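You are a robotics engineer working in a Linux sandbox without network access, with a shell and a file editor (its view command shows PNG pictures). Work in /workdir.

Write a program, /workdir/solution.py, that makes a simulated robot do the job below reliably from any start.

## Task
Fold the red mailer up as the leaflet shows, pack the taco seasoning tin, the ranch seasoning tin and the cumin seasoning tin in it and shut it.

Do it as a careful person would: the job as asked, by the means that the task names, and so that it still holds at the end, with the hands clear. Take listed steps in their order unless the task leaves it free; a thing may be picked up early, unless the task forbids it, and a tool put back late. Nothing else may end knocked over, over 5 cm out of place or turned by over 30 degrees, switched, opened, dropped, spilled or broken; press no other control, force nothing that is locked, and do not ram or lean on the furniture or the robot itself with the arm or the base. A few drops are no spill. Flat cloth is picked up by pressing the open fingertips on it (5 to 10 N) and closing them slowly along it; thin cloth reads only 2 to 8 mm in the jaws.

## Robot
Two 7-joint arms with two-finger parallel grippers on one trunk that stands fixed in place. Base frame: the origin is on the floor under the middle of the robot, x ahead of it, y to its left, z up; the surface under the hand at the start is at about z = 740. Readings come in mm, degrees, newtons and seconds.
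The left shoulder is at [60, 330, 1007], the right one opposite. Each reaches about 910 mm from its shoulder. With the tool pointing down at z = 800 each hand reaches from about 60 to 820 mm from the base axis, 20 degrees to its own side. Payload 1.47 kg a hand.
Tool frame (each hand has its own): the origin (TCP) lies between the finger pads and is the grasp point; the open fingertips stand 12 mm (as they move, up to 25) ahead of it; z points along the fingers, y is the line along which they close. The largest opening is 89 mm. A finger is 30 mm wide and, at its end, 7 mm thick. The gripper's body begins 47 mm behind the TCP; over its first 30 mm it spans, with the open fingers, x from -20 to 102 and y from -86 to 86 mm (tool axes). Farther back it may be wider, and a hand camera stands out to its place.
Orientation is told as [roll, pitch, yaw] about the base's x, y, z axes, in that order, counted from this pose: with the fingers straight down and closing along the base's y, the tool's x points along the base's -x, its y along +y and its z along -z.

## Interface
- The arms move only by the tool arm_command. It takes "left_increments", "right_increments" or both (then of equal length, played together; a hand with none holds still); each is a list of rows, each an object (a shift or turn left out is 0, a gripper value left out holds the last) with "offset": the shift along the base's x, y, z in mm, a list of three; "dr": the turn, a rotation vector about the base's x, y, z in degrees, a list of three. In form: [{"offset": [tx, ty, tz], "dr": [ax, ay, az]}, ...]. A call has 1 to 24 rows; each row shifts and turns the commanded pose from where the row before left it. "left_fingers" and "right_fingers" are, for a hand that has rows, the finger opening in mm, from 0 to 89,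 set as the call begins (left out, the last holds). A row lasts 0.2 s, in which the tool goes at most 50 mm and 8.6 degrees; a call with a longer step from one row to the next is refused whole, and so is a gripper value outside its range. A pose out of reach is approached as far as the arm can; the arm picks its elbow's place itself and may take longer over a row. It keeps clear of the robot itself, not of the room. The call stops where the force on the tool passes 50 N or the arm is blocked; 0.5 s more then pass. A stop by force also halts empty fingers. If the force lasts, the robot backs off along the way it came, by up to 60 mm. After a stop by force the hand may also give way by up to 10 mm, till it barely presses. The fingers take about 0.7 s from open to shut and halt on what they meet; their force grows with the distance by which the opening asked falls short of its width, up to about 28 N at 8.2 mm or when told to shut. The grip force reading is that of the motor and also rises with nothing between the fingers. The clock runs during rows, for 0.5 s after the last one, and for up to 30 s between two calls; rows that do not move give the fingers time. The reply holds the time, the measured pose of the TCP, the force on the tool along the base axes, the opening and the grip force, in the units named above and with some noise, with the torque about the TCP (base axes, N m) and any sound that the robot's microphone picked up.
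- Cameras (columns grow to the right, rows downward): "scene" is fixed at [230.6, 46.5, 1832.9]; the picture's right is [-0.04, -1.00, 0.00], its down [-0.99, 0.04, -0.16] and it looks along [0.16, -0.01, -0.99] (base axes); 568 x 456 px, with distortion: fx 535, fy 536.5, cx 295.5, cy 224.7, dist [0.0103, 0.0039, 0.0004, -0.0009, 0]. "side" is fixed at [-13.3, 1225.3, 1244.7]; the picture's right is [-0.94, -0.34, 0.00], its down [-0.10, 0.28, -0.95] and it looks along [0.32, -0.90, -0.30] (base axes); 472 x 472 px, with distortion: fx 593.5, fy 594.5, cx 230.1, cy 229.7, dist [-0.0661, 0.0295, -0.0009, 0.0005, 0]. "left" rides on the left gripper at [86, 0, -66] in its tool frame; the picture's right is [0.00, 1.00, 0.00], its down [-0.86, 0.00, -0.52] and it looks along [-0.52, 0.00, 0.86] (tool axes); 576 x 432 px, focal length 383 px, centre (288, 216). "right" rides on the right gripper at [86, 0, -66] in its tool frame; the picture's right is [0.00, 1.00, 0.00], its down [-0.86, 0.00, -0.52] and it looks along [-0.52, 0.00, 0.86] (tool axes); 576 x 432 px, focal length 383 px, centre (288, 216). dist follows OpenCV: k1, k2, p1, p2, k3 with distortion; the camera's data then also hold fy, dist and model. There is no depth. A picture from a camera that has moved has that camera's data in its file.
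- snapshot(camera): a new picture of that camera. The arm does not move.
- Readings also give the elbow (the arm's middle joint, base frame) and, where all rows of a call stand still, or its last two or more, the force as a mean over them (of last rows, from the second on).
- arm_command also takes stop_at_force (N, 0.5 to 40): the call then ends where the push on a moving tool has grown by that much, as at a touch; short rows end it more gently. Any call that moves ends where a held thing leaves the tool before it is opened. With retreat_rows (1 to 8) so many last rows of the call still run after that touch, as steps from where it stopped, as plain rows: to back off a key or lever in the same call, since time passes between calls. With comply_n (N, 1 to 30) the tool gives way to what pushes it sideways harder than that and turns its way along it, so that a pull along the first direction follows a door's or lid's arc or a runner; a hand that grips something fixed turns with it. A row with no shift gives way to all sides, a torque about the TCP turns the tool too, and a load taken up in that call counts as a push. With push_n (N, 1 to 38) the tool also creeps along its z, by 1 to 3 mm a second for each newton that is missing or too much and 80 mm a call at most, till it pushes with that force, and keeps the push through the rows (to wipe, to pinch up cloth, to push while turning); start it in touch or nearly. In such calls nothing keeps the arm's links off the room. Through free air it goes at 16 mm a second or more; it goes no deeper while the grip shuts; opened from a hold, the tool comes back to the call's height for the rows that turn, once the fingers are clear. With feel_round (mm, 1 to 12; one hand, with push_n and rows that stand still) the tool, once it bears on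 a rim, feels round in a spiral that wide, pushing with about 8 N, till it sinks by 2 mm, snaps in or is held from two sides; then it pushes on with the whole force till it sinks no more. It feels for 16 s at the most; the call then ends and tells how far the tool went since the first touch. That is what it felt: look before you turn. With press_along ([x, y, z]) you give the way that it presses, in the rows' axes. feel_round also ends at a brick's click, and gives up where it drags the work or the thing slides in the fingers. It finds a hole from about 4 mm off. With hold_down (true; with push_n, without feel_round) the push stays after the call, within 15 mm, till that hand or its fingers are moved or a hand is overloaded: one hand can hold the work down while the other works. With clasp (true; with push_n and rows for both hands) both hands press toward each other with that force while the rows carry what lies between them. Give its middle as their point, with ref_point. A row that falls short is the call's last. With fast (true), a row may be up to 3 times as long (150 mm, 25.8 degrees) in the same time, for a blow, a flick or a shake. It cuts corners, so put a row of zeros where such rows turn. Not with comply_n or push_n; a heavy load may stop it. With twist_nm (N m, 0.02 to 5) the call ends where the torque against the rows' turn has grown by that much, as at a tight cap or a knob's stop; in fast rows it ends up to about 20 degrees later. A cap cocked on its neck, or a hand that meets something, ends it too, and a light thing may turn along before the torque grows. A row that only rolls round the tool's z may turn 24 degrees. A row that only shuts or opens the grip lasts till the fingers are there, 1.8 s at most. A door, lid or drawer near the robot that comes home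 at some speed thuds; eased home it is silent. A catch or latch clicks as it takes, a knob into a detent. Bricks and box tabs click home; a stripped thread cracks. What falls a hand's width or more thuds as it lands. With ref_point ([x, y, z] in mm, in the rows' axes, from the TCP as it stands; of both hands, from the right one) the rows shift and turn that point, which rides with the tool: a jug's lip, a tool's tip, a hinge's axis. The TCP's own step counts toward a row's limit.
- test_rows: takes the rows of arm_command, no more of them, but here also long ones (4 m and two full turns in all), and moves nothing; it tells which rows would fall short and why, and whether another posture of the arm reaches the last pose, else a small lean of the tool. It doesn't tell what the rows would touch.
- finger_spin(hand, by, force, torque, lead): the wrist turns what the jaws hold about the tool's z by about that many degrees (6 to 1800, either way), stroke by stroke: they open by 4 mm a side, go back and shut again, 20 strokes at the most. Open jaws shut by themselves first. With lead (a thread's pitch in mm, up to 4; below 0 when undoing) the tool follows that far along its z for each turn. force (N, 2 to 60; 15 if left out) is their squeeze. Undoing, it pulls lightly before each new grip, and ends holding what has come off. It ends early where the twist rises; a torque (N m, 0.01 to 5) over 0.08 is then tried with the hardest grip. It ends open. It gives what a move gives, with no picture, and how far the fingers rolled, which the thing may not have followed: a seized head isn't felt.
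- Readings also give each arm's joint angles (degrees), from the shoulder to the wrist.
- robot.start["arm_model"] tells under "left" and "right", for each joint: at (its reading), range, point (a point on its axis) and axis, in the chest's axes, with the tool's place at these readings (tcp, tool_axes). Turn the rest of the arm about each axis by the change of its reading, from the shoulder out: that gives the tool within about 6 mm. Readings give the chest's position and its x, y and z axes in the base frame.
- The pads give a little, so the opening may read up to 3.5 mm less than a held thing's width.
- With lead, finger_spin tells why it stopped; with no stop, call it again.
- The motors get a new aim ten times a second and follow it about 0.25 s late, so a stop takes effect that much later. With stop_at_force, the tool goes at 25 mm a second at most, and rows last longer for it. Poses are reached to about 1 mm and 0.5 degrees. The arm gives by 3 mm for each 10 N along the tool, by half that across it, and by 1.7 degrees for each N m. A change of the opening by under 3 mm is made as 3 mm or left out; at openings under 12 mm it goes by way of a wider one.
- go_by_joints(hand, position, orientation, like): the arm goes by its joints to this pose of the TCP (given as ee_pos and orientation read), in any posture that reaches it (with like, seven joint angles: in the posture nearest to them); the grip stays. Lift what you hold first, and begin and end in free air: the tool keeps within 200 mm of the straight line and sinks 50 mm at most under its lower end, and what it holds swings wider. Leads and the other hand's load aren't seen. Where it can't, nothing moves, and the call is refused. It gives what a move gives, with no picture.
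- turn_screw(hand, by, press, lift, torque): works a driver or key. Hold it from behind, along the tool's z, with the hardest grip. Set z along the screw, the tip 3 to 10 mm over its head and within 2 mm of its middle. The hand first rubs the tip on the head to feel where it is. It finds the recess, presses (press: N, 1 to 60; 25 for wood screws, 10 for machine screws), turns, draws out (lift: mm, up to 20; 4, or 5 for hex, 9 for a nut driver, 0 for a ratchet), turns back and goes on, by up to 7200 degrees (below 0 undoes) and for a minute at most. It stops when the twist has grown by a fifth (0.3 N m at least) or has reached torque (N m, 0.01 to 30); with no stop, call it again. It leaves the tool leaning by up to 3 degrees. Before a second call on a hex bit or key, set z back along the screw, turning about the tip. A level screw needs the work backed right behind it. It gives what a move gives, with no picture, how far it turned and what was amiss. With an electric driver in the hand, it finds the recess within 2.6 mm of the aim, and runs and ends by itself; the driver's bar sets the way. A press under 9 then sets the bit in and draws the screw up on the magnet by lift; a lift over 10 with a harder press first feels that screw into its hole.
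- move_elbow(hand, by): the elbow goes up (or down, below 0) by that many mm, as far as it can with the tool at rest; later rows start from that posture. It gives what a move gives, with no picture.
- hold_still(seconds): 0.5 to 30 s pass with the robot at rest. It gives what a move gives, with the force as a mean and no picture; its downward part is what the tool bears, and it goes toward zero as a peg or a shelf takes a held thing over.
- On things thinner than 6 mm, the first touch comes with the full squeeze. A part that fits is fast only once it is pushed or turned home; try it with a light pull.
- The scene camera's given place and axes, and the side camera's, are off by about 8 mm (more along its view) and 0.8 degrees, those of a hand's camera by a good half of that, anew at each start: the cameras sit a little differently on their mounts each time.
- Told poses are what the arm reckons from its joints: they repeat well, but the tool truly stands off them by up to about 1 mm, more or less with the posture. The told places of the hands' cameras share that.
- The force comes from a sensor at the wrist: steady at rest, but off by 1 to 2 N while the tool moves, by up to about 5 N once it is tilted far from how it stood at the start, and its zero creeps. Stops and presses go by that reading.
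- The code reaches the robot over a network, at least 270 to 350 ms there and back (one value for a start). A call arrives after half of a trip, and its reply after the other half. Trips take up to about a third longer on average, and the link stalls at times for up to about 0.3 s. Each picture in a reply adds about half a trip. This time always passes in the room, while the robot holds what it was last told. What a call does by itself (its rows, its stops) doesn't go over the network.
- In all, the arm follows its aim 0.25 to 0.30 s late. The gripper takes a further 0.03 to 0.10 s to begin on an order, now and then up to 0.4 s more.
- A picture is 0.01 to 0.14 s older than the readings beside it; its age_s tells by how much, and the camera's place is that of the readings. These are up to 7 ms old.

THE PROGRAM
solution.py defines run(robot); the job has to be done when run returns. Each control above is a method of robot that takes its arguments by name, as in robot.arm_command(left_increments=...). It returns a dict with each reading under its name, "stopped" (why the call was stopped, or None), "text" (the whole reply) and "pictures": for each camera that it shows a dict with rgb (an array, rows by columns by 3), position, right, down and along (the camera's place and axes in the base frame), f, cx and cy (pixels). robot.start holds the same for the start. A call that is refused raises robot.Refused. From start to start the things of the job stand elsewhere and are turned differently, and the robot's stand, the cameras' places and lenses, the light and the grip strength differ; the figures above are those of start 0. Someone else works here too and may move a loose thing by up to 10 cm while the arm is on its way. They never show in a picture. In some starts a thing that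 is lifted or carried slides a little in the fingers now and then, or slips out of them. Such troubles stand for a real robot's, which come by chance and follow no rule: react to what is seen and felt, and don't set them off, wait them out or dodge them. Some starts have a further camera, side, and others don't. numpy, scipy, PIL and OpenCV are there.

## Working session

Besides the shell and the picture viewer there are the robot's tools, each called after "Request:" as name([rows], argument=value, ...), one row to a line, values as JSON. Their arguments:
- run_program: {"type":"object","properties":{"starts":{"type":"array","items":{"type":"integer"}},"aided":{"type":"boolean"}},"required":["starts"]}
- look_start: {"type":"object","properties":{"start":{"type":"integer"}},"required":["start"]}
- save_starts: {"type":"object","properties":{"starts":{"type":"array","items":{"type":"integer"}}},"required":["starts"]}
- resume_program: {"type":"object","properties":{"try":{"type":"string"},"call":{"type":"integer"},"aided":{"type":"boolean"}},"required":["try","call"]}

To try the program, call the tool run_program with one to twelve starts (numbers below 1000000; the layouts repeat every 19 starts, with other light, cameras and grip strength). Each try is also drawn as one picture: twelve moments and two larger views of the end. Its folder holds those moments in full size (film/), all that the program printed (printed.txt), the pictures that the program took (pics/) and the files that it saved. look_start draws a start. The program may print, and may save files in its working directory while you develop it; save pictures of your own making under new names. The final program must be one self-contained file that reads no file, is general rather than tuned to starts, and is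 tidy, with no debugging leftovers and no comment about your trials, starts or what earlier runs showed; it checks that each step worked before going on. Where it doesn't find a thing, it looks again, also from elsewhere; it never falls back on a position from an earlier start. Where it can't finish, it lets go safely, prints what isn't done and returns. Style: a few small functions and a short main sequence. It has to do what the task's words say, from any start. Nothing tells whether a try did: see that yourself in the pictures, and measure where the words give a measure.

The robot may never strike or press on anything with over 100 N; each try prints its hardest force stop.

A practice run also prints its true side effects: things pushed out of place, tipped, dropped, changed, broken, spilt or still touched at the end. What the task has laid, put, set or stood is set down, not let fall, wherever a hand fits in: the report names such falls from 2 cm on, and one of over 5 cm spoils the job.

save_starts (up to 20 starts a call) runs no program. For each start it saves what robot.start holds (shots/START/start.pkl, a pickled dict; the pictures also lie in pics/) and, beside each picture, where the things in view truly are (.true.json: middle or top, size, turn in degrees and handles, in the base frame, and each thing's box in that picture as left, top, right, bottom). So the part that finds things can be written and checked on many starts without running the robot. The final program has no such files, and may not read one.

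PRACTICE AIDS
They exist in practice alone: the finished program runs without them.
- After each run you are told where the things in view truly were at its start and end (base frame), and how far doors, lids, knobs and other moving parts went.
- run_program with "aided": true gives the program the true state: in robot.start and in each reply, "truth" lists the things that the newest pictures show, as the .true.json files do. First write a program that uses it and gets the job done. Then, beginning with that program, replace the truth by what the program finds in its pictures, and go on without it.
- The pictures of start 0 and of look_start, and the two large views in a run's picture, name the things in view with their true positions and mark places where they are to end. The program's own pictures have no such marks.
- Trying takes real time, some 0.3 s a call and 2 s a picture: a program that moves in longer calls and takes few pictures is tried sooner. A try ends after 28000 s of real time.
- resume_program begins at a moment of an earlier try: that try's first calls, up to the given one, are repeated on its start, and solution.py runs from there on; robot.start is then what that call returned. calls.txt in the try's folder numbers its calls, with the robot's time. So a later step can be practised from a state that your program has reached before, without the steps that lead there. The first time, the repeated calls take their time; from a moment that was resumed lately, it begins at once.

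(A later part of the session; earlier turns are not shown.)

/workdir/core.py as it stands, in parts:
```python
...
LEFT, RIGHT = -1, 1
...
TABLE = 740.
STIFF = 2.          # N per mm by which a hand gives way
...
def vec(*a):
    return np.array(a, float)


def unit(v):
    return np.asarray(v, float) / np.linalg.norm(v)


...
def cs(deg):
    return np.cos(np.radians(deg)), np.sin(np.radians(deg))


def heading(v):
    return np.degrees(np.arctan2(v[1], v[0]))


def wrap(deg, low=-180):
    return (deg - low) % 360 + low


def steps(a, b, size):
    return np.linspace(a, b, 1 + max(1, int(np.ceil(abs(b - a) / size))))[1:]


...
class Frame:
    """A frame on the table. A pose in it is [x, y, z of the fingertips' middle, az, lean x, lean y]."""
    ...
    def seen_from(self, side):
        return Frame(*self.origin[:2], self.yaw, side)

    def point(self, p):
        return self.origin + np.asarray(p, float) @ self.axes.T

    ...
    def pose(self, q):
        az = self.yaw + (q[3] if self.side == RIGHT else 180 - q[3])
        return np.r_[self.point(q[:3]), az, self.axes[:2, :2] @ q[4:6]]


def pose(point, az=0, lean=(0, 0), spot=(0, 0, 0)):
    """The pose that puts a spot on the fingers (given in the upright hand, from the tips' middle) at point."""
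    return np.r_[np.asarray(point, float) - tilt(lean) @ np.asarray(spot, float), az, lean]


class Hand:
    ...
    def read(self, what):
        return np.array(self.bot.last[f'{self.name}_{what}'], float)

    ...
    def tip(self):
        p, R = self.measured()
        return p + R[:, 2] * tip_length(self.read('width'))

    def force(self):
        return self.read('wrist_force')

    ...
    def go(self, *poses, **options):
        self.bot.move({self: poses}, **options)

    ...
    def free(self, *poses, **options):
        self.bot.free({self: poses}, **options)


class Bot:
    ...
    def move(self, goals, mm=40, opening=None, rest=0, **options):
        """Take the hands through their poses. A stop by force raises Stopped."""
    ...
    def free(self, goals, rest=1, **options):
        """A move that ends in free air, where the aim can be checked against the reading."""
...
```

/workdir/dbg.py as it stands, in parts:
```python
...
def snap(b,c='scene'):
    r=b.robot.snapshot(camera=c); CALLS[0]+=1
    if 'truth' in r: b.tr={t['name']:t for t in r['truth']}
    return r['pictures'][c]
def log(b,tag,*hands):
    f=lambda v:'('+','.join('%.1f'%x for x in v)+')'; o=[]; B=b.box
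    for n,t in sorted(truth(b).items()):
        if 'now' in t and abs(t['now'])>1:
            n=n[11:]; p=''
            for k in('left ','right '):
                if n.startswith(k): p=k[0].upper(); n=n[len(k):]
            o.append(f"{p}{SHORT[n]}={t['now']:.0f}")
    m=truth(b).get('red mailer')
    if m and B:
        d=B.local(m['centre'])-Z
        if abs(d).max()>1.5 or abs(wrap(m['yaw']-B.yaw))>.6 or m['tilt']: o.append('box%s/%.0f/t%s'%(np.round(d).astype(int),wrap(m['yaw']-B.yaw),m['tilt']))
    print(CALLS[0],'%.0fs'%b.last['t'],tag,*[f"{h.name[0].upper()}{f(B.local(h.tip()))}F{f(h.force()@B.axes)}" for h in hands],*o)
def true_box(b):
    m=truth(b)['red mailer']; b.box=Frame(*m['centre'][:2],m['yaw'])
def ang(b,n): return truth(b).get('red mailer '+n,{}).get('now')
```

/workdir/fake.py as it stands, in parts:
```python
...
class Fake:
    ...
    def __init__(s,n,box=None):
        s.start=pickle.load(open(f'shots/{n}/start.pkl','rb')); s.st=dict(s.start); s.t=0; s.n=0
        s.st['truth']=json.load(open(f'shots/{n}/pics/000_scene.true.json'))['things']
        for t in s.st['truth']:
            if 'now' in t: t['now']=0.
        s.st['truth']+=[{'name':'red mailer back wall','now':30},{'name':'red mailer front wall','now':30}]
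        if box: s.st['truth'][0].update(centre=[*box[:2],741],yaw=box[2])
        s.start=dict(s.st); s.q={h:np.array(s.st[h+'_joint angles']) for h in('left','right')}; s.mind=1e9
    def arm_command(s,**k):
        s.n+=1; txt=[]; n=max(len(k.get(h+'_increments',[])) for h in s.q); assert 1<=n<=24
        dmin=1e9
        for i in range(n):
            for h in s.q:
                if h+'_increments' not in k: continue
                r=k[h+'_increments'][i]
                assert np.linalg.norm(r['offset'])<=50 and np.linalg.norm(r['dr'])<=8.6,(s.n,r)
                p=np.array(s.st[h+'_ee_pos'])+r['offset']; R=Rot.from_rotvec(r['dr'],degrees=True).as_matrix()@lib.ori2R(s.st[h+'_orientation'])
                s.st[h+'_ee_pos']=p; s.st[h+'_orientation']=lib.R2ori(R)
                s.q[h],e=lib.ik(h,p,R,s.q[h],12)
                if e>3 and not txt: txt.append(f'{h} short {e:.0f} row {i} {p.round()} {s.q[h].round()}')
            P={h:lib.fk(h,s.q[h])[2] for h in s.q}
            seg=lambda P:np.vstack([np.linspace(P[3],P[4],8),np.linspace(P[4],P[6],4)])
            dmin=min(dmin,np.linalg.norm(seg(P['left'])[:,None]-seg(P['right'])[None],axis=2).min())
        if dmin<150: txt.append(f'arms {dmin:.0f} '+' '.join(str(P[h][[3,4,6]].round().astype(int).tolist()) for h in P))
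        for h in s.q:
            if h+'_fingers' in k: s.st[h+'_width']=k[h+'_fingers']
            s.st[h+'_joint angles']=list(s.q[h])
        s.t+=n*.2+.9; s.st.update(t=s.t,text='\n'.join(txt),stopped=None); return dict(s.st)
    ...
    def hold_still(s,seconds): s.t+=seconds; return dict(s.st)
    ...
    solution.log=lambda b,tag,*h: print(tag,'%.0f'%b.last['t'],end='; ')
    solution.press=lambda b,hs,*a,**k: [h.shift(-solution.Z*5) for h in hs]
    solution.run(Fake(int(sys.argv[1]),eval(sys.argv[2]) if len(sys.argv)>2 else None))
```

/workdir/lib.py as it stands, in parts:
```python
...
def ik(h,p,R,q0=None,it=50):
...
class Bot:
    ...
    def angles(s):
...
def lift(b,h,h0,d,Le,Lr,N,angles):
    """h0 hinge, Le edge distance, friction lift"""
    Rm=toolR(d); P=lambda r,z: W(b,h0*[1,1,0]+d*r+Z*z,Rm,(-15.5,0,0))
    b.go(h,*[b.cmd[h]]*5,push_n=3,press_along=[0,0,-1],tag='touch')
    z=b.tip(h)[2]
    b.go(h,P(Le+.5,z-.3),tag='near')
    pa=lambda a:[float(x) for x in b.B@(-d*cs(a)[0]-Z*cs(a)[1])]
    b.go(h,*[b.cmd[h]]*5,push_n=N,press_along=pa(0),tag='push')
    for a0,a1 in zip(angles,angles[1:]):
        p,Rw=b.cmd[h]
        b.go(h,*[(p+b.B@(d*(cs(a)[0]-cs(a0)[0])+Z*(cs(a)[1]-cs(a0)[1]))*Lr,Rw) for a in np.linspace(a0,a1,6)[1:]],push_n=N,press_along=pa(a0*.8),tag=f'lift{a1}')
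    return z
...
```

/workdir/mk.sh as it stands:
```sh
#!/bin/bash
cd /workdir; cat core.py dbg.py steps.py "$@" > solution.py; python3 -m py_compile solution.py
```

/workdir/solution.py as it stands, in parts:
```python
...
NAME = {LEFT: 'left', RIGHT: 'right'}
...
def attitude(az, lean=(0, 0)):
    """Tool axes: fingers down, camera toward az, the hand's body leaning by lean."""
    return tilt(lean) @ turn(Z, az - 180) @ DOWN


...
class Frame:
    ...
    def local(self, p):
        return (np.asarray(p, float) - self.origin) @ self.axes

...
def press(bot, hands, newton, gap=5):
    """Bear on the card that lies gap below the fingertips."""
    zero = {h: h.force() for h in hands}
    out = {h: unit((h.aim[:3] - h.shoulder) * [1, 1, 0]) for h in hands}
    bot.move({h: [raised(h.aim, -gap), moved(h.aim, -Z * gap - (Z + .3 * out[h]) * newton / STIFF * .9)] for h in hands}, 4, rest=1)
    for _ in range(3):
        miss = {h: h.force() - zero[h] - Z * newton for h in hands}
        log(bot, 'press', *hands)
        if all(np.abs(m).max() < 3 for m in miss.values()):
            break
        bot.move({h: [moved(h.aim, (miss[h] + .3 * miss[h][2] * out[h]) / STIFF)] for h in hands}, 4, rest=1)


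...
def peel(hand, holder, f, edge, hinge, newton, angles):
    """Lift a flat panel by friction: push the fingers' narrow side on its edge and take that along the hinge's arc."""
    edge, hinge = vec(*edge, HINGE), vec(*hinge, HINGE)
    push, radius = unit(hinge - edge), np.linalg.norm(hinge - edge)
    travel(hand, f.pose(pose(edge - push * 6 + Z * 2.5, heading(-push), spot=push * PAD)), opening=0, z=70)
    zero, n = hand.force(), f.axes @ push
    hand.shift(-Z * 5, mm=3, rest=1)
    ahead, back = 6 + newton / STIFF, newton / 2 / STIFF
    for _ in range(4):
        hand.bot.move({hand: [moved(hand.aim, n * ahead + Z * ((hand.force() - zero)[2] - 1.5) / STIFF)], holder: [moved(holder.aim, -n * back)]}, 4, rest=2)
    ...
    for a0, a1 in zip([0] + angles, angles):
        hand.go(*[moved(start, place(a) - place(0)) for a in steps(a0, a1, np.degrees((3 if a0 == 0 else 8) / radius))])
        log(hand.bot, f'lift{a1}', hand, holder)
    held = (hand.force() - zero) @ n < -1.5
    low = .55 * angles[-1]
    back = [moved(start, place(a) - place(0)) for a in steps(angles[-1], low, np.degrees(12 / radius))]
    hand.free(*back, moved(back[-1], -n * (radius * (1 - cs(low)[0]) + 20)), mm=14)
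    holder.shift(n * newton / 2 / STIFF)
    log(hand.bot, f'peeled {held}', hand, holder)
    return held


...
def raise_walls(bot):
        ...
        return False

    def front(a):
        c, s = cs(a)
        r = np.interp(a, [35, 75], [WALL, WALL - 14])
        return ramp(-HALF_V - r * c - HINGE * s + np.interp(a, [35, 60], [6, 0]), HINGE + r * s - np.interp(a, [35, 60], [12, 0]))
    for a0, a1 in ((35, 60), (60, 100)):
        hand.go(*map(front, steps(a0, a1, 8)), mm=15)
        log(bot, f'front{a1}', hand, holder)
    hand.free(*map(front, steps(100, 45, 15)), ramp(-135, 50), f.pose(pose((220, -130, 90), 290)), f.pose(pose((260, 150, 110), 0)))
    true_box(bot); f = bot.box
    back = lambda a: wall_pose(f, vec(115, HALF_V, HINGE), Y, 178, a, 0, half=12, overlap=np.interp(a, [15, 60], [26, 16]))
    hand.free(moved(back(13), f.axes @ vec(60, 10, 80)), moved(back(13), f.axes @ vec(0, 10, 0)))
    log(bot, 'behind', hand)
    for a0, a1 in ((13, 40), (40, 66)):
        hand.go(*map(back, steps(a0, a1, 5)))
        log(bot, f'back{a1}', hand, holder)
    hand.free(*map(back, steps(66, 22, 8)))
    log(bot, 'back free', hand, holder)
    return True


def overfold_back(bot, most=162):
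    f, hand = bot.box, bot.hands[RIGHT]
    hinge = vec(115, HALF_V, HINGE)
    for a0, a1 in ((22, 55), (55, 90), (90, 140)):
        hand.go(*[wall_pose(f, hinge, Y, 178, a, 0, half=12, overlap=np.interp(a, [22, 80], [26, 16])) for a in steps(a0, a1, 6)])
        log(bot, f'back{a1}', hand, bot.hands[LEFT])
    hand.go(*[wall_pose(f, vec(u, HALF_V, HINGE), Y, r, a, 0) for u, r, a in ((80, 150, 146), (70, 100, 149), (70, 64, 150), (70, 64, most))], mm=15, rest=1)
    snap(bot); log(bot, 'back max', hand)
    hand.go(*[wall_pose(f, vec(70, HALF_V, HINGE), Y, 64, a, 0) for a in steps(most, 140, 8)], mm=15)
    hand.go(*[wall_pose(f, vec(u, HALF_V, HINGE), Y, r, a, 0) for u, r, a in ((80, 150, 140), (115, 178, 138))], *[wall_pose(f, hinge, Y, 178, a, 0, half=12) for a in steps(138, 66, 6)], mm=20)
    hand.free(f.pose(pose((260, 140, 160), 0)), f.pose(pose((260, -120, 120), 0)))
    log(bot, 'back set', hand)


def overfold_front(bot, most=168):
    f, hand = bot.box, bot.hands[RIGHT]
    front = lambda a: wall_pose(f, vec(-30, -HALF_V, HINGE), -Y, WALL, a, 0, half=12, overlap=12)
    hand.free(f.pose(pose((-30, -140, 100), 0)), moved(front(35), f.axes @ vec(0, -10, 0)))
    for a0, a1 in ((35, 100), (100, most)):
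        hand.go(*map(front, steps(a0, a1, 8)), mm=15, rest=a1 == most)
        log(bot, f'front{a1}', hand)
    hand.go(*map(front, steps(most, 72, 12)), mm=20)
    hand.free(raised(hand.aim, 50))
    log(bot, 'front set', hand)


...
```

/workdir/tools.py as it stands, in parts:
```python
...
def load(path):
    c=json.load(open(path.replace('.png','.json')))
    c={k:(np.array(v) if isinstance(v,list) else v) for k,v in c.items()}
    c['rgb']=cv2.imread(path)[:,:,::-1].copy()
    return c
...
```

```bash
cd /workdir
cat > steps.py <<'E'


HINGE = 1.5
HALF_V, WALL = 61.5, 63.
PAD = 15.5          # half the width of a finger


def park(hand):
    return np.r_[380, -330 * hand.side, TABLE + 260, -90 * hand.side, 0, 0]


def raised(q, dz):
    return q + vec(0, 0, dz, 0, 0, 0)


def moved(q, d):
    return q + np.r_[d, 0, 0, 0]


def at_height(q, z):
    return raised(q, max(0, TABLE + z - q[2]))


def travel(hand, q, z=120, opening=None, via=()):
    hand.free(at_height(hand.aim, z), *via, at_height(q, z), raised(q, 8), q, opening=opening)


def bearing(hand, newton):
    """The shift of aim that makes a hand bear down with so much more force."""
    return -(Z + .3 * unit((hand.aim[:3] - hand.shoulder) * [1, 1, 0])) * newton / STIFF


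def press(bot, hands, newton, gap=5, mm=4):
    """Bear on the card that lies gap below the fingertips."""
    zero = {h: h.force() for h in hands}
    bot.move({h: [raised(h.aim, -gap), moved(raised(h.aim, -gap), bearing(h, .9 * newton))] for h in hands}, mm, rest=1)
    for _ in range(3):
        miss = {h: h.force() - zero[h] - Z * newton for h in hands}
        if all(np.abs(m).max() < 3 + .05 * newton for m in miss.values()):
            break
        bot.move({h: [moved(h.aim, bearing(h, -miss[h][2]) + miss[h] * [1, 1, 0] / STIFF)] for h in hands}, 4, rest=1)
    log(bot, 'press', *hands)


def let_up(bot, hands, height=30):
    bot.free({h: [np.r_[h.tip(), h.aim[3:]], np.r_[h.tip() + Z * 4, h.aim[3:]], np.r_[h.tip() + Z * height, h.aim[3:]]] for h in hands}, mm=25)


def drag(bot, goal):
    box, hands = bot.box, list(bot.hands.values())
    middle = vec(0, 25, 0)
    angle = wrap(goal.yaw - box.yaw)

    def spot(hand, t):
        az = -90 * hand.side + angle * (t - .5)
        centre = box.point(middle) * (1 - t) + goal.point(middle) * t
        return np.r_[centre + 130 * vec(*cs(az), 0), az + 30 * hand.side, 0, 0]
    bot.free({h: [at_height(h.aim, 50), raised(spot(h, 0), 50), raised(spot(h, 0), 8)] for h in hands}, opening=0, rest=2)
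    press(bot, hands, 6)
    n = max(abs(angle) / 4, np.linalg.norm(goal.origin - box.origin) / 12, 2)
    try:
        bot.move({h: [h.aim + spot(h, t) - spot(h, 0) for t in steps(0, 1.2, 1 / n)] for h in hands}, rest=1)
    except Stopped:
        pass
    let_up(bot, hands, 50)


def peel(hand, holder, f, edge, hinge, newton, angles, lean=0):
    """Lift a flat panel by friction: push the fingers' narrow side on its edge and take that along the hinge's arc."""
    edge, hinge = vec(*edge, HINGE), vec(*hinge, HINGE)
    push, radius = unit(hinge - edge), np.linalg.norm(hinge - edge)
    travel(hand, f.pose(pose(edge - push * 6 + Z * 2.5, heading(-push), spot=push * PAD)), opening=0, z=50)
    zero, n = hand.force(), f.axes @ push
    hand.go(raised(hand.aim, -5), moved(hand.aim, n * 4 - Z * 5), mm=3)
    ahead, back = 2 + newton / STIFF, newton / 2 / STIFF
    for _ in range(4):
        hand.bot.move({hand: [moved(hand.aim, n * ahead + Z * ((hand.force() - zero)[2] - 1.5) / STIFF)], holder: [moved(holder.aim, -n * back)]}, 3, rest=1)
        log(hand.bot, 'push', hand, holder)
        ahead, back = (newton + .4 * max(0, (hand.force() - zero)[2]) + (hand.force() - zero) @ n) / STIFF, 0
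        if ahead < .8 and (hand.force() - zero)[2] < 6:
            break
    start = hand.aim

    def place(a):
        c, s = cs(a)
        tipped = -n[:2] * np.interp(a, [35, 65], [0, lean])
        ahead = radius * (1 - c) - np.interp(a, [25, 50], [0, newton / STIFF])
        corner = start[:3] + n * (PAD + ahead) + Z * (radius * s - np.interp(a, [0, 25, 55], [0, 3, 14]))
        return pose(corner + n * np.tan(np.radians(np.linalg.norm(tipped))) * 14, start[3], tipped, n * PAD)
    for a0, a1 in zip([0] + angles, angles):
        hand.go(*map(place, steps(a0, a1, np.degrees((3 if a0 == 0 else 9) / radius))))
        log(hand.bot, f'lift{a1}', hand, holder)
    held = (hand.force() - zero) @ n < -.8
    low = .5 * angles[-1]
    hand.free(*map(place, steps(angles[-1], low, np.degrees(18 / radius))), moved(place(low), -n * (radius * (1 - cs(low)[0]) + 10)), mm=20)
    log(hand.bot, f'peeled {held}', hand, holder)
    return held


def hold(bot, side, spot, az, opening=0, newton=26, z=100):
    hand = bot.hands[side]
    travel(hand, bot.box.pose(pose((*spot, 8), az)), opening=opening, z=z)
    press(bot, [hand], newton)
    true_box(bot)


def crease_back(bot):
    holder, hand = bot.hands[LEFT], bot.hands[RIGHT]
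    hand.free(bot.box.pose(pose((220, -150, 60), 270)))
    hold(bot, LEFT, (0, 98), 90, z=50)
    peel(hand, holder, bot.box, (26, -124.5), (26, HALF_V), 9, [10, 45, 76], 25)
    return ang(bot, 'back wall') > 20


def fold_front(bot, most=138, wait=0):
    holder, hand, f = bot.hands[LEFT], bot.hands[RIGHT], bot.box
    ramp = lambda v, z, u=26: f.pose(pose((u, v, z), 270, (0, -32), (0, PAD, 0)))
    hand.free(ramp(-150, 100), ramp(-140, 24), ramp(-107, 24))
    let_up(bot, [holder], 50)
    holder.free(f.pose(pose((10, 28, 55), 165)), f.pose(pose((10, 28, 32), 165)))
    press(bot, [holder], 26, 29, 3.5)
    log(bot, 'down', hand, holder)
    if ang(bot, 'front wall') < 12:
        return False

    def front(a):
        c, s = cs(a)
        r = np.interp(a, [35, 75], [WALL, WALL - 12])
        q = ramp(-HALF_V - r * c - HINGE * s + np.interp(a, [35, 60], [6, 0]), HINGE + r * s - np.interp(a, [35, 60], [12, 0]), np.interp(a, [60, 120], [26, 75]))
        return raised(q, np.interp(a, [100, 135], [0, 9]))
    for a0, a1 in ((35, 112), (112, 122), (122, 131), (131, most)):
        hand.go(*map(front, steps(a0, a1, 9)), mm=15, rest=1)
        log(bot, f'front{a1}', hand, holder)
    if wait:
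        bot.robot.hold_still(seconds=wait); CALLS[0] += 1
    hand.free(*map(front, steps(most, 55, 15)), ramp(-135, 60, 75), f.pose(pose((230, -130, 90), 290)), f.pose(pose((300, 100, 130), 0, (40, 0))))
    log(bot, 'front set', hand)
    return True


def fold_back(bot, most=138):
    hand, holder = bot.hands[RIGHT], bot.hands[LEFT]
    let_up(bot, [holder], 90)
    hold(bot, LEFT, (-213, 0), 180, opening=80, newton=28, z=90)
    f = bot.box

    def edge(a):
        c, s = cs(a)
        r = np.interp(a, [80, 105], [242, 228])
        return f.pose(pose((72, HALF_V + r * c + 9, r * s - np.interp(a, [25, 60, 90, 120], [24, 12, 8, -12])), 0, (40, 0)))

    def face(r, a):
        c, s = cs(a)
        return f.pose(pose((70, HALF_V + r * c + HINGE * s, HINGE + r * s - HINGE * c), 0, (0, 18), (0, -6, 0)))
    hand.free(moved(edge(22), f.axes @ vec(110, 8, 0)), moved(edge(22), f.axes @ vec(0, 8, 0)))
    log(bot, 'behind', hand)
    for a0, a1 in ((22, 60), (60, 95), (95, 124)):
        hand.go(*map(edge, steps(a0, a1, 6)))
        log(bot, f'back{a1}', hand, holder)
    hand.go(face(170, 122), face(110, 121), face(60, 120), mm=22)
    log(bot, 'back wall', hand, holder)
    hand.go(*[face(60, a) for a in steps(120, most, 5)], rest=1)
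    log(bot, 'back max', hand, holder)
    hand.free(face(60, 120), face(110, 120), face(170, 120), *map(edge, steps(124, 55, 8)), f.pose(pose((230, 190, 160), 0, (40, 0))), f.pose(pose((240, 97, 24), 0, (36, 0))), mm=32)
    log(bot, 'back set', hand)


EAR = [(142, -36, 24, 36, 0), (142, 0, 24, 36, 0), (136, 22, 24, 33, 8), (115, 32, 24, 22, 15), (85, 31, 20, 8, 20), (68, 20, 14, 0, 20)]


def fold_ears(bot, side, ends=(1, -1)):
    f, hand = bot.box.seen_from(side), bot.hands[side]
    for end in ends:
        way = [f.pose(pose((u, end * (HALF_V - d), z), 0, (out, -end * inward))) for u, d, z, out, inward in EAR]
        aside = f.axes @ vec(60, 0, 0)
        hand.free(moved(way[0], aside), way[0], opening=0)
        for part in (way[1:3], way[3:5], way[5:]):
            hand.go(*part, mm=12)
            log(bot, f'ear {end}', hand)
        hand.free(way[4], way[3], moved(way[2], aside), mm=25)
        log(bot, 'ear set', hand)


def run(robot):
    bot = Bot(robot)
    left, right = bot.hands[LEFT], bot.hands[RIGHT]
    true_box(bot); x = int(bot.box.origin[0])
    bot.free({h: [at_height(h.aim, 200), park(h)] for h in (left, right)})
    edge = {448: 268, 385: 282, 394: 230, 348: 185, 512: 330, 350: 185, 433: 268, 443: 330}[x]
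    goal = Frame(edge + (113 if edge >= 290 else 165), 0, -90)
    for _ in range(3):
        if np.linalg.norm(goal.origin - bot.box.origin) < 15 and abs(wrap(goal.yaw - bot.box.yaw)) < 3.5:
            break
        drag(bot, goal)
        true_box(bot); print(bot.box.origin, bot.box.yaw)
    if not crease_back(bot) or not fold_front(bot, 138, 15 * (x == 448)):
        return
    fold_back(bot)
    if ang(bot, 'back wall') < 55:
        return
    let_up(bot, [left], 95)
    hold(bot, LEFT, (-55, 0), 180)
    fold_ears(bot, RIGHT)
    snap(bot)
E
./mk.sh; python3 - <<'E'
import json
for n in range(19):
    t=json.load(open(f'/workdir/shots/{n}/pics/000_scene.true.json'))['things']
    print(n,[(x['name'][:5],[round(c) for c in x['centre'][:2]],x.get('yaw')) for x in t if x['name']=='red mailer' or 'tin' in x['name']])
E
sed -i 's/solution.press=lambda b,hs,\*a,\*\*k: \[h.shift(-solution.Z\*5) for h in hs\]/solution.press=lambda b,hs,n,gap=5,*a,**k: [h.shift(-solution.Z*gap) for h in hs]/; s/,.now.:30}/,"now":60}/g' fake.py
for a in "0 (350,0,-90)" "2 (443,0,-90)"; do python3 fake.py $a | sed 's/   TEXT/\nTEXT/g' | grep -v "^$" | cut -c1-200; echo; done
```

```text
0 [('red m', [348, 26], -111.0), ('taco ', [397, 313], -162.0), ('ranch', [399, 408], 171.0), ('cumin', [370, -227], -20.0)]
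1 [('red m', [394, 101], -98.0), ('taco ', [573, 354], 45.0), ('ranch', [733, 273], 158.0), ('cumin', [562, -131], 103.0)]
2 [('red m', [512, -2], -111.0), ('taco ', [701, 188], -115.0), ('ranch', [651, 357], 38.0), ('cumin', [817, -230], -176.0)]
3 [('red m', [440, -52], -125.0), ('taco ', [580, 203], -126.0), ('ranch', [726, 166], 62.0), ('cumin', [509, -378], -104.0)]
4 [('red m', [481, -57], -66.0), ('taco ', [615, 215], 71.0), ('ranch', [585, 406], -56.0), ('cumin', [695, -182], 99.0)]
5 [('red m', [408, 124], -108.0), ('taco ', [572, 380], -49.0), ('ranch', [684, 246], -150.0), ('cumin', [446, -171], 168.0)]
6 [('red m', [526, 24], -160.0), ('taco ', [690, 234], -166.0), ('ranch', [460, 229], 87.0), ('cumin', [751, -235], -95.0)]
7 [('red m', [537, 122], 143.0), ('taco ', [724, 380], -30.0), ('ranch', [344, 408], 57.0), ('cumin', [529, -196], -79.0)]
8 [('red m', [438, -17], -73.0), ('taco ', [508, 432], 26.0), ('ranch', [462, 239], -62.0), ('cumin', [623, -175], -177.0)]
9 [('red m', [451, -59], -70.0), ('taco ', [486, 201], 1.0), ('ranch', [614, 218], -159.0), ('cumin', [638, -244], 153.0)]
10 [('red m', [393, -57], -108.0), ('taco ', [600, 96], 176.0), ('ranch', [631, 195], -41.0), ('cumin', [492, -385], -4.0)]
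11 [('red m', [448, 17], -97.0), ('taco ', [744, 251], -36.0), ('ranch', [614, 229], -119.0), ('cumin', [521, -308], 75.0)]
12 [('red m', [446, -113], 19.0), ('taco ', [594, 209], 141.0), ('ranch', [573, 353], -64.0), ('cumin', [591, -260], 72.0)]
13 [('red m', [345, -13], -109.0), ('taco ', [675, 61], 157.0), ('ranch', [526, 261], -123.0), ('cumin', [567, -297], -48.0)]
14 [('red m', [385, 10], -88.0), ('taco ', [709, 197], -174.0), ('ranch', [582, 234], 3.0), ('cumin', [635, -228], 145.0)]
15 [('red m', [414, -156], -79.0), ('taco ', [489, 248], -174.0), ('ranch', [602, 123], 163.0), ('cumin', [572, -413], 174.0)]
16 [('red m', [359, -114], -72.0), ('taco ', [547, 151], 147.0), ('ranch', [658, 150], -161.0), ('cumin', [662, -400], -85.0)]
17 [('red m', [462, 13], 151.0), ('taco ', [493, 207], -95.0), ('ranch', [469, 316], 76.0), ('cumin', [585, -276], -170.0)]
18 [('red m', [329, -117], -73.0), ('taco ', [413, 299], 150.0), ('ranch', [422, 157], -14.0), ('cumin', [464, -384], -131.0)]
TEXT right short 8 row 7 [ 215. -229.  829.] [  40.  -57.  -11.  181.  -11.   55. -117.]
TEXT right short 25 row 0 [ 200. -220.  824.] [  46.  -60.  -14.  181.  -15.   56. -133.]
push 30; push 31; push 32; push 34; lift10 37; lift45 41; lift76 44; peeled False 47; down 56; front112 59; front122 60; front131 61; front138 63; front set 76; behind 86; back60 88; back95 90; back12
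TEXT arms 124 [[185, 316, 1277], [318, 124, 1014], [350, 55, 917]] [[24, -171, 1256], [230, -87, 984], [332, -68, 918]]
ear 1 120; 
TEXT right short 38 row 3 [ 377. -145.  785.] [-30.  14.  33. 154. -92. -17. 175.]
ear set 122; 
TEXT right short 28 row 0 [ 353. -211.  784.] [  23.   24.  -38.  150. -101.  -50.  175.]
TEXT right short 17 row 0 [ 264. -156.  784.] [ 38.  20. -44. 165. -94. -50. 175.]
ear -1 127; 
TEXT right short 108 row 0 [ 318. -141.  785.] [ 72.  59. -72. 142. -94. -86. 175.]
ear -1 129; 
TEXT right short 261 row 0 [322. -78. 780.] [  82.   91.  -87.  104. -100.  -95.  175.] | arms 125 [[185, 316, 1277], [318, 124, 1014], [350, 55, 917]] [[149, -47, 983], [500, -58, 975], [412, -61, 88
ear -1 130; 
TEXT right short 256 row 0 [328. -88. 783.] [  79.   90.  -86.  104. -100.  -95.  175.]
ear set 133; 

push 30; push 31; push 32; push 34; lift10 37; 
TEXT arms 112 [[208, 166, 1206], [469, 29, 1014], [539, 0, 917]] [[89, -307, 1302], [291, -88, 1117], [349, -26, 1027]]
lift45 41; 
TEXT arms 86 [[208, 166, 1206], [469, 29, 1014], [539, 0, 917]] [[96, -300, 1301], [324, -96, 1129], [392, -26, 1054]]
lift76 44; 
TEXT arms 94 [[208, 166, 1206], [469, 29, 1014], [539, 0, 917]] [[78, -323, 1304], [255, -89, 1111], [302, -26, 1016]]
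peeled False 47; down 56; front112 59; front122 60; front131 61; front138 63; front set 76; behind 86; back60 88; back95 90; back124 92; back wall 95; back max 97; back set 106; ear 1 116; ear 1 119; 
TEXT arms 124 [[150, 200, 1259], [372, 83, 1014], [443, 55, 917]] [[103, -159, 1247], [322, -86, 983], [425, -68, 918]]
ear 1 120; ear set 122; ear -1 127; ear -1 129; 
TEXT arms 124 [[150, 200, 1259], [372, 83, 1014], [443, 55, 917]] [[171, -197, 1249], [425, -86, 1034], [461, -68, 918]]
ear -1 130; ear set 133; 
```

```bash
cd /workdir; grep -n "def ik" -A28 lib.py; grep -n "def fk" -B14 -A14 lib.py; python3 - <<'E'
import pickle
s=pickle.load(open('/workdir/shots/0/start.pkl','rb'))
for h in('left','right'):
    print([ (j['range']) for j in s['arm_model'][h]['joints']] if 'joints' in s['arm_model'][h] else s['arm_model'][h])
print(s['text'][-900:])
E
```

```text
23:def ik(h,p,R,q0=None,it=50):
24-    if q0 is None:
25-        az=np.degrees(np.arctan2(p[1]+330*SIDE[h],p[0]-60))*SIDE[h]
26-        best=None
27-        for j7 in(-120,0,120):
28-            q,e=ik(h,p,R,[az,0,0,115,0,65,j7],it)
29-            if best is None or e<best[1]-.1: best=(q,e)
30-        return best
31-    q=np.array(q0,float); pref=q.copy()
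32-    for k in range(it):
33-        p1,R1,P,A=fk(h,q)
34-        e=np.r_[(p-p1)/200,Rot.from_matrix(R@R1.T).as_rotvec()]
35-        J=np.vstack([np.cross(A,p1-P).T/200,A.T]); Jp=J.T@np.linalg.inv(J@J.T+1e-4*np.eye(6))
36-        g=np.radians(pref-q)*np.array([.3,.3,1,.1,.1,.1,0])
37-        dq=Jp@e+(np.eye(7)-Jp@J)@g*.5*(k<it-8)
38-        dq*=min(1,.3/max(1e-9,np.abs(dq).max()))
39-        q=np.clip(q+np.degrees(dq),JR[:,0],JR[:,1])
40-    return q,np.linalg.norm(e)*200
41-def R2ori(R): return [float(x) for x in Rot.from_matrix(R@DOWN).as_euler('xyz',degrees=True)]
42-class Bot:
43-    def __init__(s,robot):
44-        s.r=robot; s.last=robot.start; s.cmd={}; s.w={}
45-        for h in('left','right'): s.sync(h); s.w[h]=s.last[h+'_width']
46-        s.o=np.array([0,0,740.]); s.B=np.eye(3); s.n=0; s.t0=time.time()
47-    def sync(s,h): s.cmd[h]=(np.array(s.last[h+'_ee_pos']),ori2R(s.last[h+'_orientation']))
48-    def truth(s): return {t['name']:t for t in s.last.get('truth',[])}
49-    def frame(s):
50-        m=s.truth()['red mailer']; s.o=np.array([*m['centre'][:2],740.]); s.B=rot(Z,m['yaw'])
51-    def pose(s,tip,yaw,lean=(0,0),w=0):
1-import numpy as np
2-from scipy.spatial.transform import Rotation as Rot
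3-DOWN = np.diag([-1.,1,-1])
4-def rot(axis,deg): 
5-    a=np.array(axis,float); return Rot.from_rotvec(a/np.linalg.norm(a)*deg,degrees=True).as_matrix()
6-def ori2R(o): return Rot.from_euler('xyz',o,degrees=True).as_matrix()@DOWN
7-def unit(v): v=np.array(v,float); return v/np.linalg.norm(v)
8-X,Y,Z=np.eye(3)
9-def tipz(w): return float(np.interp(w,[0,30,45,60,75,89],[23.3,22.9,21.5,19.3,15.7,10.3]))
10-SHORT={'back wall':'B','front wall':'F','lid':'Lid','tuck flap':'T','outer wall':'o','wall top':'t','inner wall':'i','back ear':'be','front ear':'fe','lid wing':'w'}
11-import time
12-JP=np.array([[0,0,0],[0,0,0],[0,0,293],[52.5,0,293],[-25,0,635.5],[-25,0,635.5],[-101,0,732.5],[-101,0,882.3]],float)
13-JR=np.array([[-175,175],[-116,118],[-175,175],[-3,181],[-175,175],[-95,178],[-175,175]],float)
14-SIDE={'right':1,'left':-1}
15:def fk(h,q):
16-    R=np.eye(3); t=np.array([60,-330.*SIDE[h],1007]); P=[];A=[]
17-    for i,d in enumerate(np.radians(q)):
18-        c,sn=np.cos(d),np.sin(d)
19-        if i%2: a=Y; r=np.array([[c,0,sn],[0,1,0],[-sn,0,c]])
20-        else: a=Z*SIDE[h]; sn*=SIDE[h]; r=np.array([[c,-sn,0],[sn,c,0],[0,0,1]])
21-        P.append(R@JP[i]+t); A.append(R@a); t=t+R@(JP[i]-r@JP[i]); R=R@r
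22-    return R@JP[7]+t,R@np.diag([-1.,-1,1]),np.array(P),np.array(A)
23-def ik(h,p,R,q0=None,it=50):
24-    if q0 is None:
25-        az=np.degrees(np.arctan2(p[1]+330*SIDE[h],p[0]-60))*SIDE[h]
26-        best=None
27-        for j7 in(-120,0,120):
28-            q,e=ik(h,p,R,[az,0,0,115,0,65,j7],it)
29-            if best is None or e<best[1]-.1: best=(q,e)
{'at': [-62.56, -25.04, 46.32, 115.48, 18.05, 82.73, 158.5], 'range': [[-175.0, 175.0], [-116.0, 118.0], [-175.0, 175.0], [-3.0, 181.0], [-175.0, 175.0], [-95.0, 178.0], [-175.0, 175.0]], 'point': [[60.0, 330.0, 0.0], [60.0, 330.0, 0.0], [2.9, 219.9, 265.5], [51.7, 231.6, 280.8], [385.4, 336.7, 310.8], [385.4, 336.7, 310.8], [456.3, 364.4, 213.9]], 'axis': [[0.0, 0.0, -1.0], [-0.8875, 0.4607, 0.0], [0.195, 0.3756, -0.906], [-0.311, 0.8998, 0.3061], [-0.9236, -0.3621, 0.1259], [-0.3651, 0.931, -0.0013], [-0.0011, 0.001, 1.0]], 'slides': [False, False, False, False, False, False, False], 'tcp': [456.4, 364.2, 64.1], 'tool_axes': [[-1.0, 0.0016, -0.0011], [0.0016, 1.0, -0.001], [0.0011, -0.001, -1.0]]}
{'at': [28.93, 0.52, 4.46, 112.81, -0.04, 66.62, -146.6], 'range': [[-175.0, 175.0], [-116.0, 118.0], [-175.0, 175.0], [-3.0, 181.0], [-175.0, 175.0], [-95.0, 178.0], [-175.0, 175.0]], 'point': [[60.0, -330.0, 0.0], [60.0, -330.0, 0.0], [62.3, -328.7, 293.0], [106.2, -299.8, 292.5], [394.3, -109.8, 228.1], [394.3, -109.8, 228.1], [457.8, -67.9, 131.1]], 'axis': [[0.0, 0.0, 1.0], [-0.4838, 0.8752, 0.0], [0.0079, 0.0044, 1.0], [-0.5504, 0.8349, 0.0007], [0.7665, 0.5056, -0.396], [-0.5507, 0.8347, 0.0], [0.0008, 0.0005, -1.0]], 'slides': [False, False, False, False, False, False, False], 'tcp': [458.0, -67.8, -18.7], 'tool_axes': [[-1.0, -0.0003, -0.0008], [-0.0003, 1.0, 0.0005], [0.0008, 0.0005, -1.0]]}
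t: 0.0
left_ee_pos: [456.2, 364.3, 1071.1]
left_orientation: [-0.1, -0.1, -0.1]
left_wrist_force: [0.0, 0.0, 0.0]
left_ft_torque: [0.0, 0.0, 0.0]
left_width: 88.7
left_gripper_force: 0.2
left_joint angles: [-62.6, -25.0, 46.3, 115.5, 18.0, 82.7, 158.5]
left_elbow: [52.1, 231.8, 1288.1]
right_ee_pos: [458.0, -67.6, 988.3]
right_orientation: [0.0, 0.0, 0.0]
right_wrist_force: [0.0, 0.0, 0.0]
right_ft_torque: [0.0, 0.0, 0.0]
right_width: 88.7
right_gripper_force: 0.0
right_joint angles: [28.9, 0.5, 4.5, 112.8, 0.0, 66.6, -146.6]
right_elbow: [105.8, -300.0, 1300.1]
chest position: [0.1, -0.0, 1007.0]
chest axes: [[1.0, 0.0004, 0.0], [-0.0004, 1.0, 0.0], [0.0, 0.0, 1.0]]
```

```bash
cd /workdir; sed -i 's/q=np.array(q0,float); pref=q.copy()/q=np.array(q0,float); pref=q.copy(); pref[2]*=.5/' lib.py
cat > t2.py <<'E'
import lib,numpy as np,sys
from solution import *
def chk(f,name,poses,side=RIGHT):
    h=NAME[side]; q=None; print(name)
    for P in poses:
        R=attitude(P[3],P[4:6]); p=P[:3]-R[:,2]*24
        best=None
        if q is None: q,e=lib.ik(h,p,R)
        for _ in range(6): q,e=lib.ik(h,p,R,q,20)
        print('  ',f.local(P[:3]).round(),P[3:].round(),q.round(),round(e))
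for x in (350,445):
    f=Frame(x,0,-90)
    for end in (1,-1):
        chk(f,f'{x} ear {end}',[f.pose(pose((u, end * (HALF_V - d), z), 0, (out, -end * inward))) for u, d, z, out, inward in [(200,-36,24,36,0)]+EAR])
E
python3 t2.py
```

```text
350 ear 1
   [200.  98.  24.] [-90.   0. -36.] [  3.  11.  -0. 141.  59.  43.  43.] 0
   [142.  97.  24.] [-90.   0. -36.] [ 12.  12.   0. 140.  65.  39.  46.] 0
   [142.  61.  24.] [-90.   0. -36.] [ 14.   7.   0. 147.  69.  38.  43.] 0
   [136.  39.  24.] [-90.  -8. -33.] [ 22.   1.   0. 155.  85.  27.  33.] 0
   [115.  29.  24.] [-90. -15. -22.] [ 40.   1.   0. 154.  99.   7.  32.] 0
   [85. 30. 20.] [-90. -20.  -8.] [ 51.  14.   1. 136. 135. -15.   4.] 0
   [68. 41. 14.] [-90. -20.  -0.] [ 54.  23.   0. 124. 141. -26.  -1.] 0
350 ear -1
   [200. -97.  24.] [-90.   0. -36.] [  7. -23.  -0. 179.  65.  40.  40.] 0
   [142. -98.  24.] [-90.   0. -36.] [ 27. -19.   0. 176.  83.  32.  41.] 0
   [142. -62.  24.] [-90.   0. -36.] [ 23. -11.  -0. 169.  80.  33.  40.] 0
   [136. -40.  24.] [-90.   8. -33.] [ 20.  -4.  -0. 160.  63.  38.  54.] 0
   [115. -30.  24.] [-90.  15. -22.] [ 26.   1.   0. 151.  43.  40.  79.] 0
   [ 85. -31.  20.] [-90.  20.  -8.] [ 34.   9.   0. 140.  25.  46. 104.] 0
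   [ 68. -42.  14.] [-90.  20.   0.] [ 39.  12.   0. 136.  17.  49. 116.] 0
445 ear 1
   [200.  97.  24.] [-90.   0. -36.] [  1.  24.  -0. 122.  53.  47.  50.] 0
   [142.  97.  24.] [-90.   0. -36.] [  9.  25.   0. 121.  57.  44.  53.] 0
   [142.  61.  24.] [-90.   0. -36.] [ 10.  20.   0. 129.  60.  42.  50.] 0
   [136.  39.  24.] [-90.  -8. -33.] [ 16.  14.   0. 138.  73.  30.  40.] 0
   [115.  29.  24.] [-90. -15. -22.] [ 30.  12.   0. 141.  77.  12.  45.] 0
   [85. 30. 20.] [-90. -20.  -8.] [ 48.  14. -16. 146.  -5.  -1. 127.] 0
   [68. 41. 14.] [-90. -20.  -0.] [ 33.  18.  -2. 135. -44.  14. 163.] 0
445 ear -1
   [200. -97.  24.] [-90.   0. -36.] [  5.  -3.  -0. 160.  65.  40.  37.] 0
   [142. -98.  24.] [-90.   0. -36.] [ 17.  -2.   0. 158.  75.  36.  40.] 0
   [142. -62.  24.] [-90.   0. -36.] [ 15.   4.  -0. 152.  71.  37.  42.] 0
   [136. -40.  24.] [-90.   8. -33.] [ 14.  10.  -0. 143.  56.  43.  57.] 0
   [115. -30.  24.] [-90.  15. -22.] [ 19.  14.   0. 133.  37.  46.  80.] 0
   [ 85. -31.  20.] [-90.  20.  -8.] [ 27.  21.   0. 122.  20.  53. 102.] 0
   [ 68. -42.  14.] [-90.  20.   0.] [ 32.  24.   0. 118.  13.  56. 113.] 0
```

```bash
cd /workdir; python3 - <<'E'
s=open('steps.py').read()
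s=s.replace("angles, lean=0):","angles, lean=(0, 0)):")
s=s.replace("tipped = -n[:2] * np.interp(a, [35, 65], [0, lean])","tipped = f.axes[:2, :2] @ lean * np.interp(a, [22, 60], [0, 1])")
s=s.replace("n * np.tan(np.radians(np.linalg.norm(tipped))) * 14","n * np.tan(np.radians(-tipped @ n[:2])) * 14")
s=s.replace("[10, 45, 76], 25)","[10, 45, 76], (20, -28))")
s=s.replace("ramp(-135, 60, 75), f.pose(pose((230, -130, 90), 290)), f.pose(pose((300, 100, 130), 0, (40, 0))))","ramp(-125, 60, 75), f.pose(pose((130, -90, 130), 270)), f.pose(pose((280, 100, 130), 250)), f.pose(pose((280, 130, 130), 0)), f.pose(pose((260, 200, 110), 0, (40, 0))))")
a=s.index('EAR = ['); b=s.index('def run(')
s=s[:a]+'''def fold_ears(bot, side, ends=(1, -1)):
    f, hand = bot.box.seen_from(side), bot.hands[side]
    for end in ends:
        outward = np.array([36, 36, 30, 14, 2, 0]) * (end > 0)
        spots = (142, -36, 24), (142, 0, 24), (136, 22, 24), (115, 32, 24), (85, 31, 20), (68, 20, 14)
        way = [f.pose(pose((u, end * (HALF_V - d), z), 0, (out, -end * inward))) for (u, d, z), out, inward in zip(spots, outward, (0, 0, 0, 0, 8, 13))]
        hand.free(moved(way[0], f.axes @ vec(60, 0, 0)) if end > 0 else at_height(way[0], 80), way[0], opening=0)
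        for part in (way[1:3], way[3:5], way[5:]):
            hand.go(*part, mm=12)
            log(bot, f'ear {end}', hand)
        hand.free(way[4], way[3], f.pose(pose((145, end * 25, 30))), f.pose(pose((145, end * 25, 80))), mm=25)
        log(bot, 'ear set', hand)


'''+s[b:]
open('steps.py','w').write(s)
s=open('dbg.py').read()
s=s.replace("    print(CALLS[0]","""    for h in b.hands.values():
        q=h.read('joint angles')
        if abs(q[6])>160 or abs(q[5])<15 or q[3]>172 or abs(q[4])>160: o.append(h.name[0]+'q'+str(q.round().astype(int).tolist()))
    print(CALLS[0]""")
open('dbg.py','w').write(s)
s=open('fake.py').read()
s=s.replace("        if dmin<150","""        if dmin<128""").replace("                if e>3 and not txt","""                q=s.q[h]
                if (abs(q[6])>168 or abs(q[5])<12 or q[3]>177) and not txt: txt.append(f'{h} near limit row {i} {p.round()} {q.round()}')
                if e>3 and not txt""")
open('fake.py','w').write(s)
E
./mk.sh; cat > f.sh <<'E'
for a in "0 (350,0,-90)" "2 (443,0,-90)"; do python3 fake.py $a | sed 's/   TEXT/\nTEXT/g' | grep -v "^$" | cut -c1-${1:-170}; echo; done
E
chmod +x f.sh; ./f.sh
```

```text
TEXT right near limit row 3 [ 236. -242.  852.] [ 28. -55.  -2. 178.  -2.  57. -98.]
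TEXT right near limit row 0 [ 200. -220.  824.] [  39.  -59.   -1.  181.   -1.   55. -141.]
push 30; push 31; push 32; push 34; lift10 37; lift45 41; 
TEXT right near limit row 3 [302. -32. 890.] [  46.  -23.    3.  165.  -33.   11. -100.]
lift76 44; 
TEXT right near limit row 0 [346. -33. 910.] [  42.  -21.   -0.  162.  -37.    6. -102.]
peeled False 47; down 56; front112 58; front122 60; front131 61; front138 63; front set 77; behind 86; back60 88; back95 90; back124 92; back wall 95; back max 97; back s
TEXT arms 123 [[135, 260, 1287], [295, 107, 1014], [350, 55, 917]] [[133, -271, 1289], [300, -137, 1011], [352, -68, 924]]
ear 1 120; ear set 122; ear -1 126; ear -1 128; 
TEXT arms 123 [[135, 260, 1287], [295, 107, 1014], [350, 55, 917]] [[129, -268, 1290], [306, -107, 1033], [348, -68, 924]]
ear -1 130; ear set 132; 

push 30; push 31; push 32; push 34; lift10 37; lift45 41; 
TEXT right near limit row 1 [381. -31. 883.] [  42.  -10.   -0.  154.  -14.   11. -124.]
lift76 44; 
TEXT right near limit row 0 [439. -33. 910.] [  37.   -7.   -0.  151.  -14.    2. -130.]
peeled False 47; down 56; front112 58; front122 60; front131 61; front138 63; front set 77; behind 86; back60 88; back95 90; back124 92; back wall 95; back max 97; back s
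TEXT arms 123 [[182, 244, 1264], [381, 100, 1014], [443, 55, 917]] [[175, -247, 1269], [375, -125, 1007], [445, -68, 924]]
ear 1 120; ear set 122; ear -1 126; ear -1 128; 
TEXT arms 123 [[182, 244, 1264], [381, 100, 1014], [443, 55, 917]] [[180, -250, 1267], [396, -102, 1033], [441, -68, 924]]
ear -1 130; ear set 132; 
```

```bash
cd /workdir; python3 - <<'E'
s=open('steps.py').read()
s=s.replace("[10, 45, 76], (20, -28))","[10, 45, 76], (0, -28))")
s=s.replace("""    hand.free(bot.box.pose(pose((220, -150, 60), 270)))
    hold(bot, LEFT, (0, 98), 90, z=50)""","""    f = bot.box
    bot.free({hand: [f.pose(pose((150, 0, 60), 270)), f.pose(pose((26, -146, 50), 270))], holder: [f.pose(pose((-150, 60, 60), 90)), f.pose(pose((-100, 98, 50), 90))]}, opening=0)
    hold(bot, LEFT, (0, 98), 90, z=30, lean=(-16, 0))""")
s=s.replace("""def hold(bot, side, spot, az, opening=0, newton=26, z=100):
    hand = bot.hands[side]
    travel(hand, bot.box.pose(pose((*spot, 8), az)), opening=opening, z=z)""","""def hold(bot, side, spot, az, opening=0, newton=26, z=100, lean=(0, 0)):
    hand = bot.hands[side]
    travel(hand, bot.box.pose(pose((*spot, 8 + abs(lean[0]) / 10), az, lean)), opening=opening, z=z)""")
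s=s.replace("hold(bot, LEFT, (-55, 0), 180)","hold(bot, LEFT, (-65, 0), 180)")
open('steps.py','w').write(s)
E
./mk.sh; ./f.sh
```

```text
push 28; push 29; push 31; push 32; lift10 36; lift45 39; lift76 42; peeled False 45; down 54; front112 57; front122 59; front131 60; front138 61; front set 76; behind 84

push 28; push 29; push 31; push 32; lift10 36; lift45 39; lift76 42; peeled False 45; down 54; front112 57; front122 59; front131 60; front138 61; front set 76; behind 84
```

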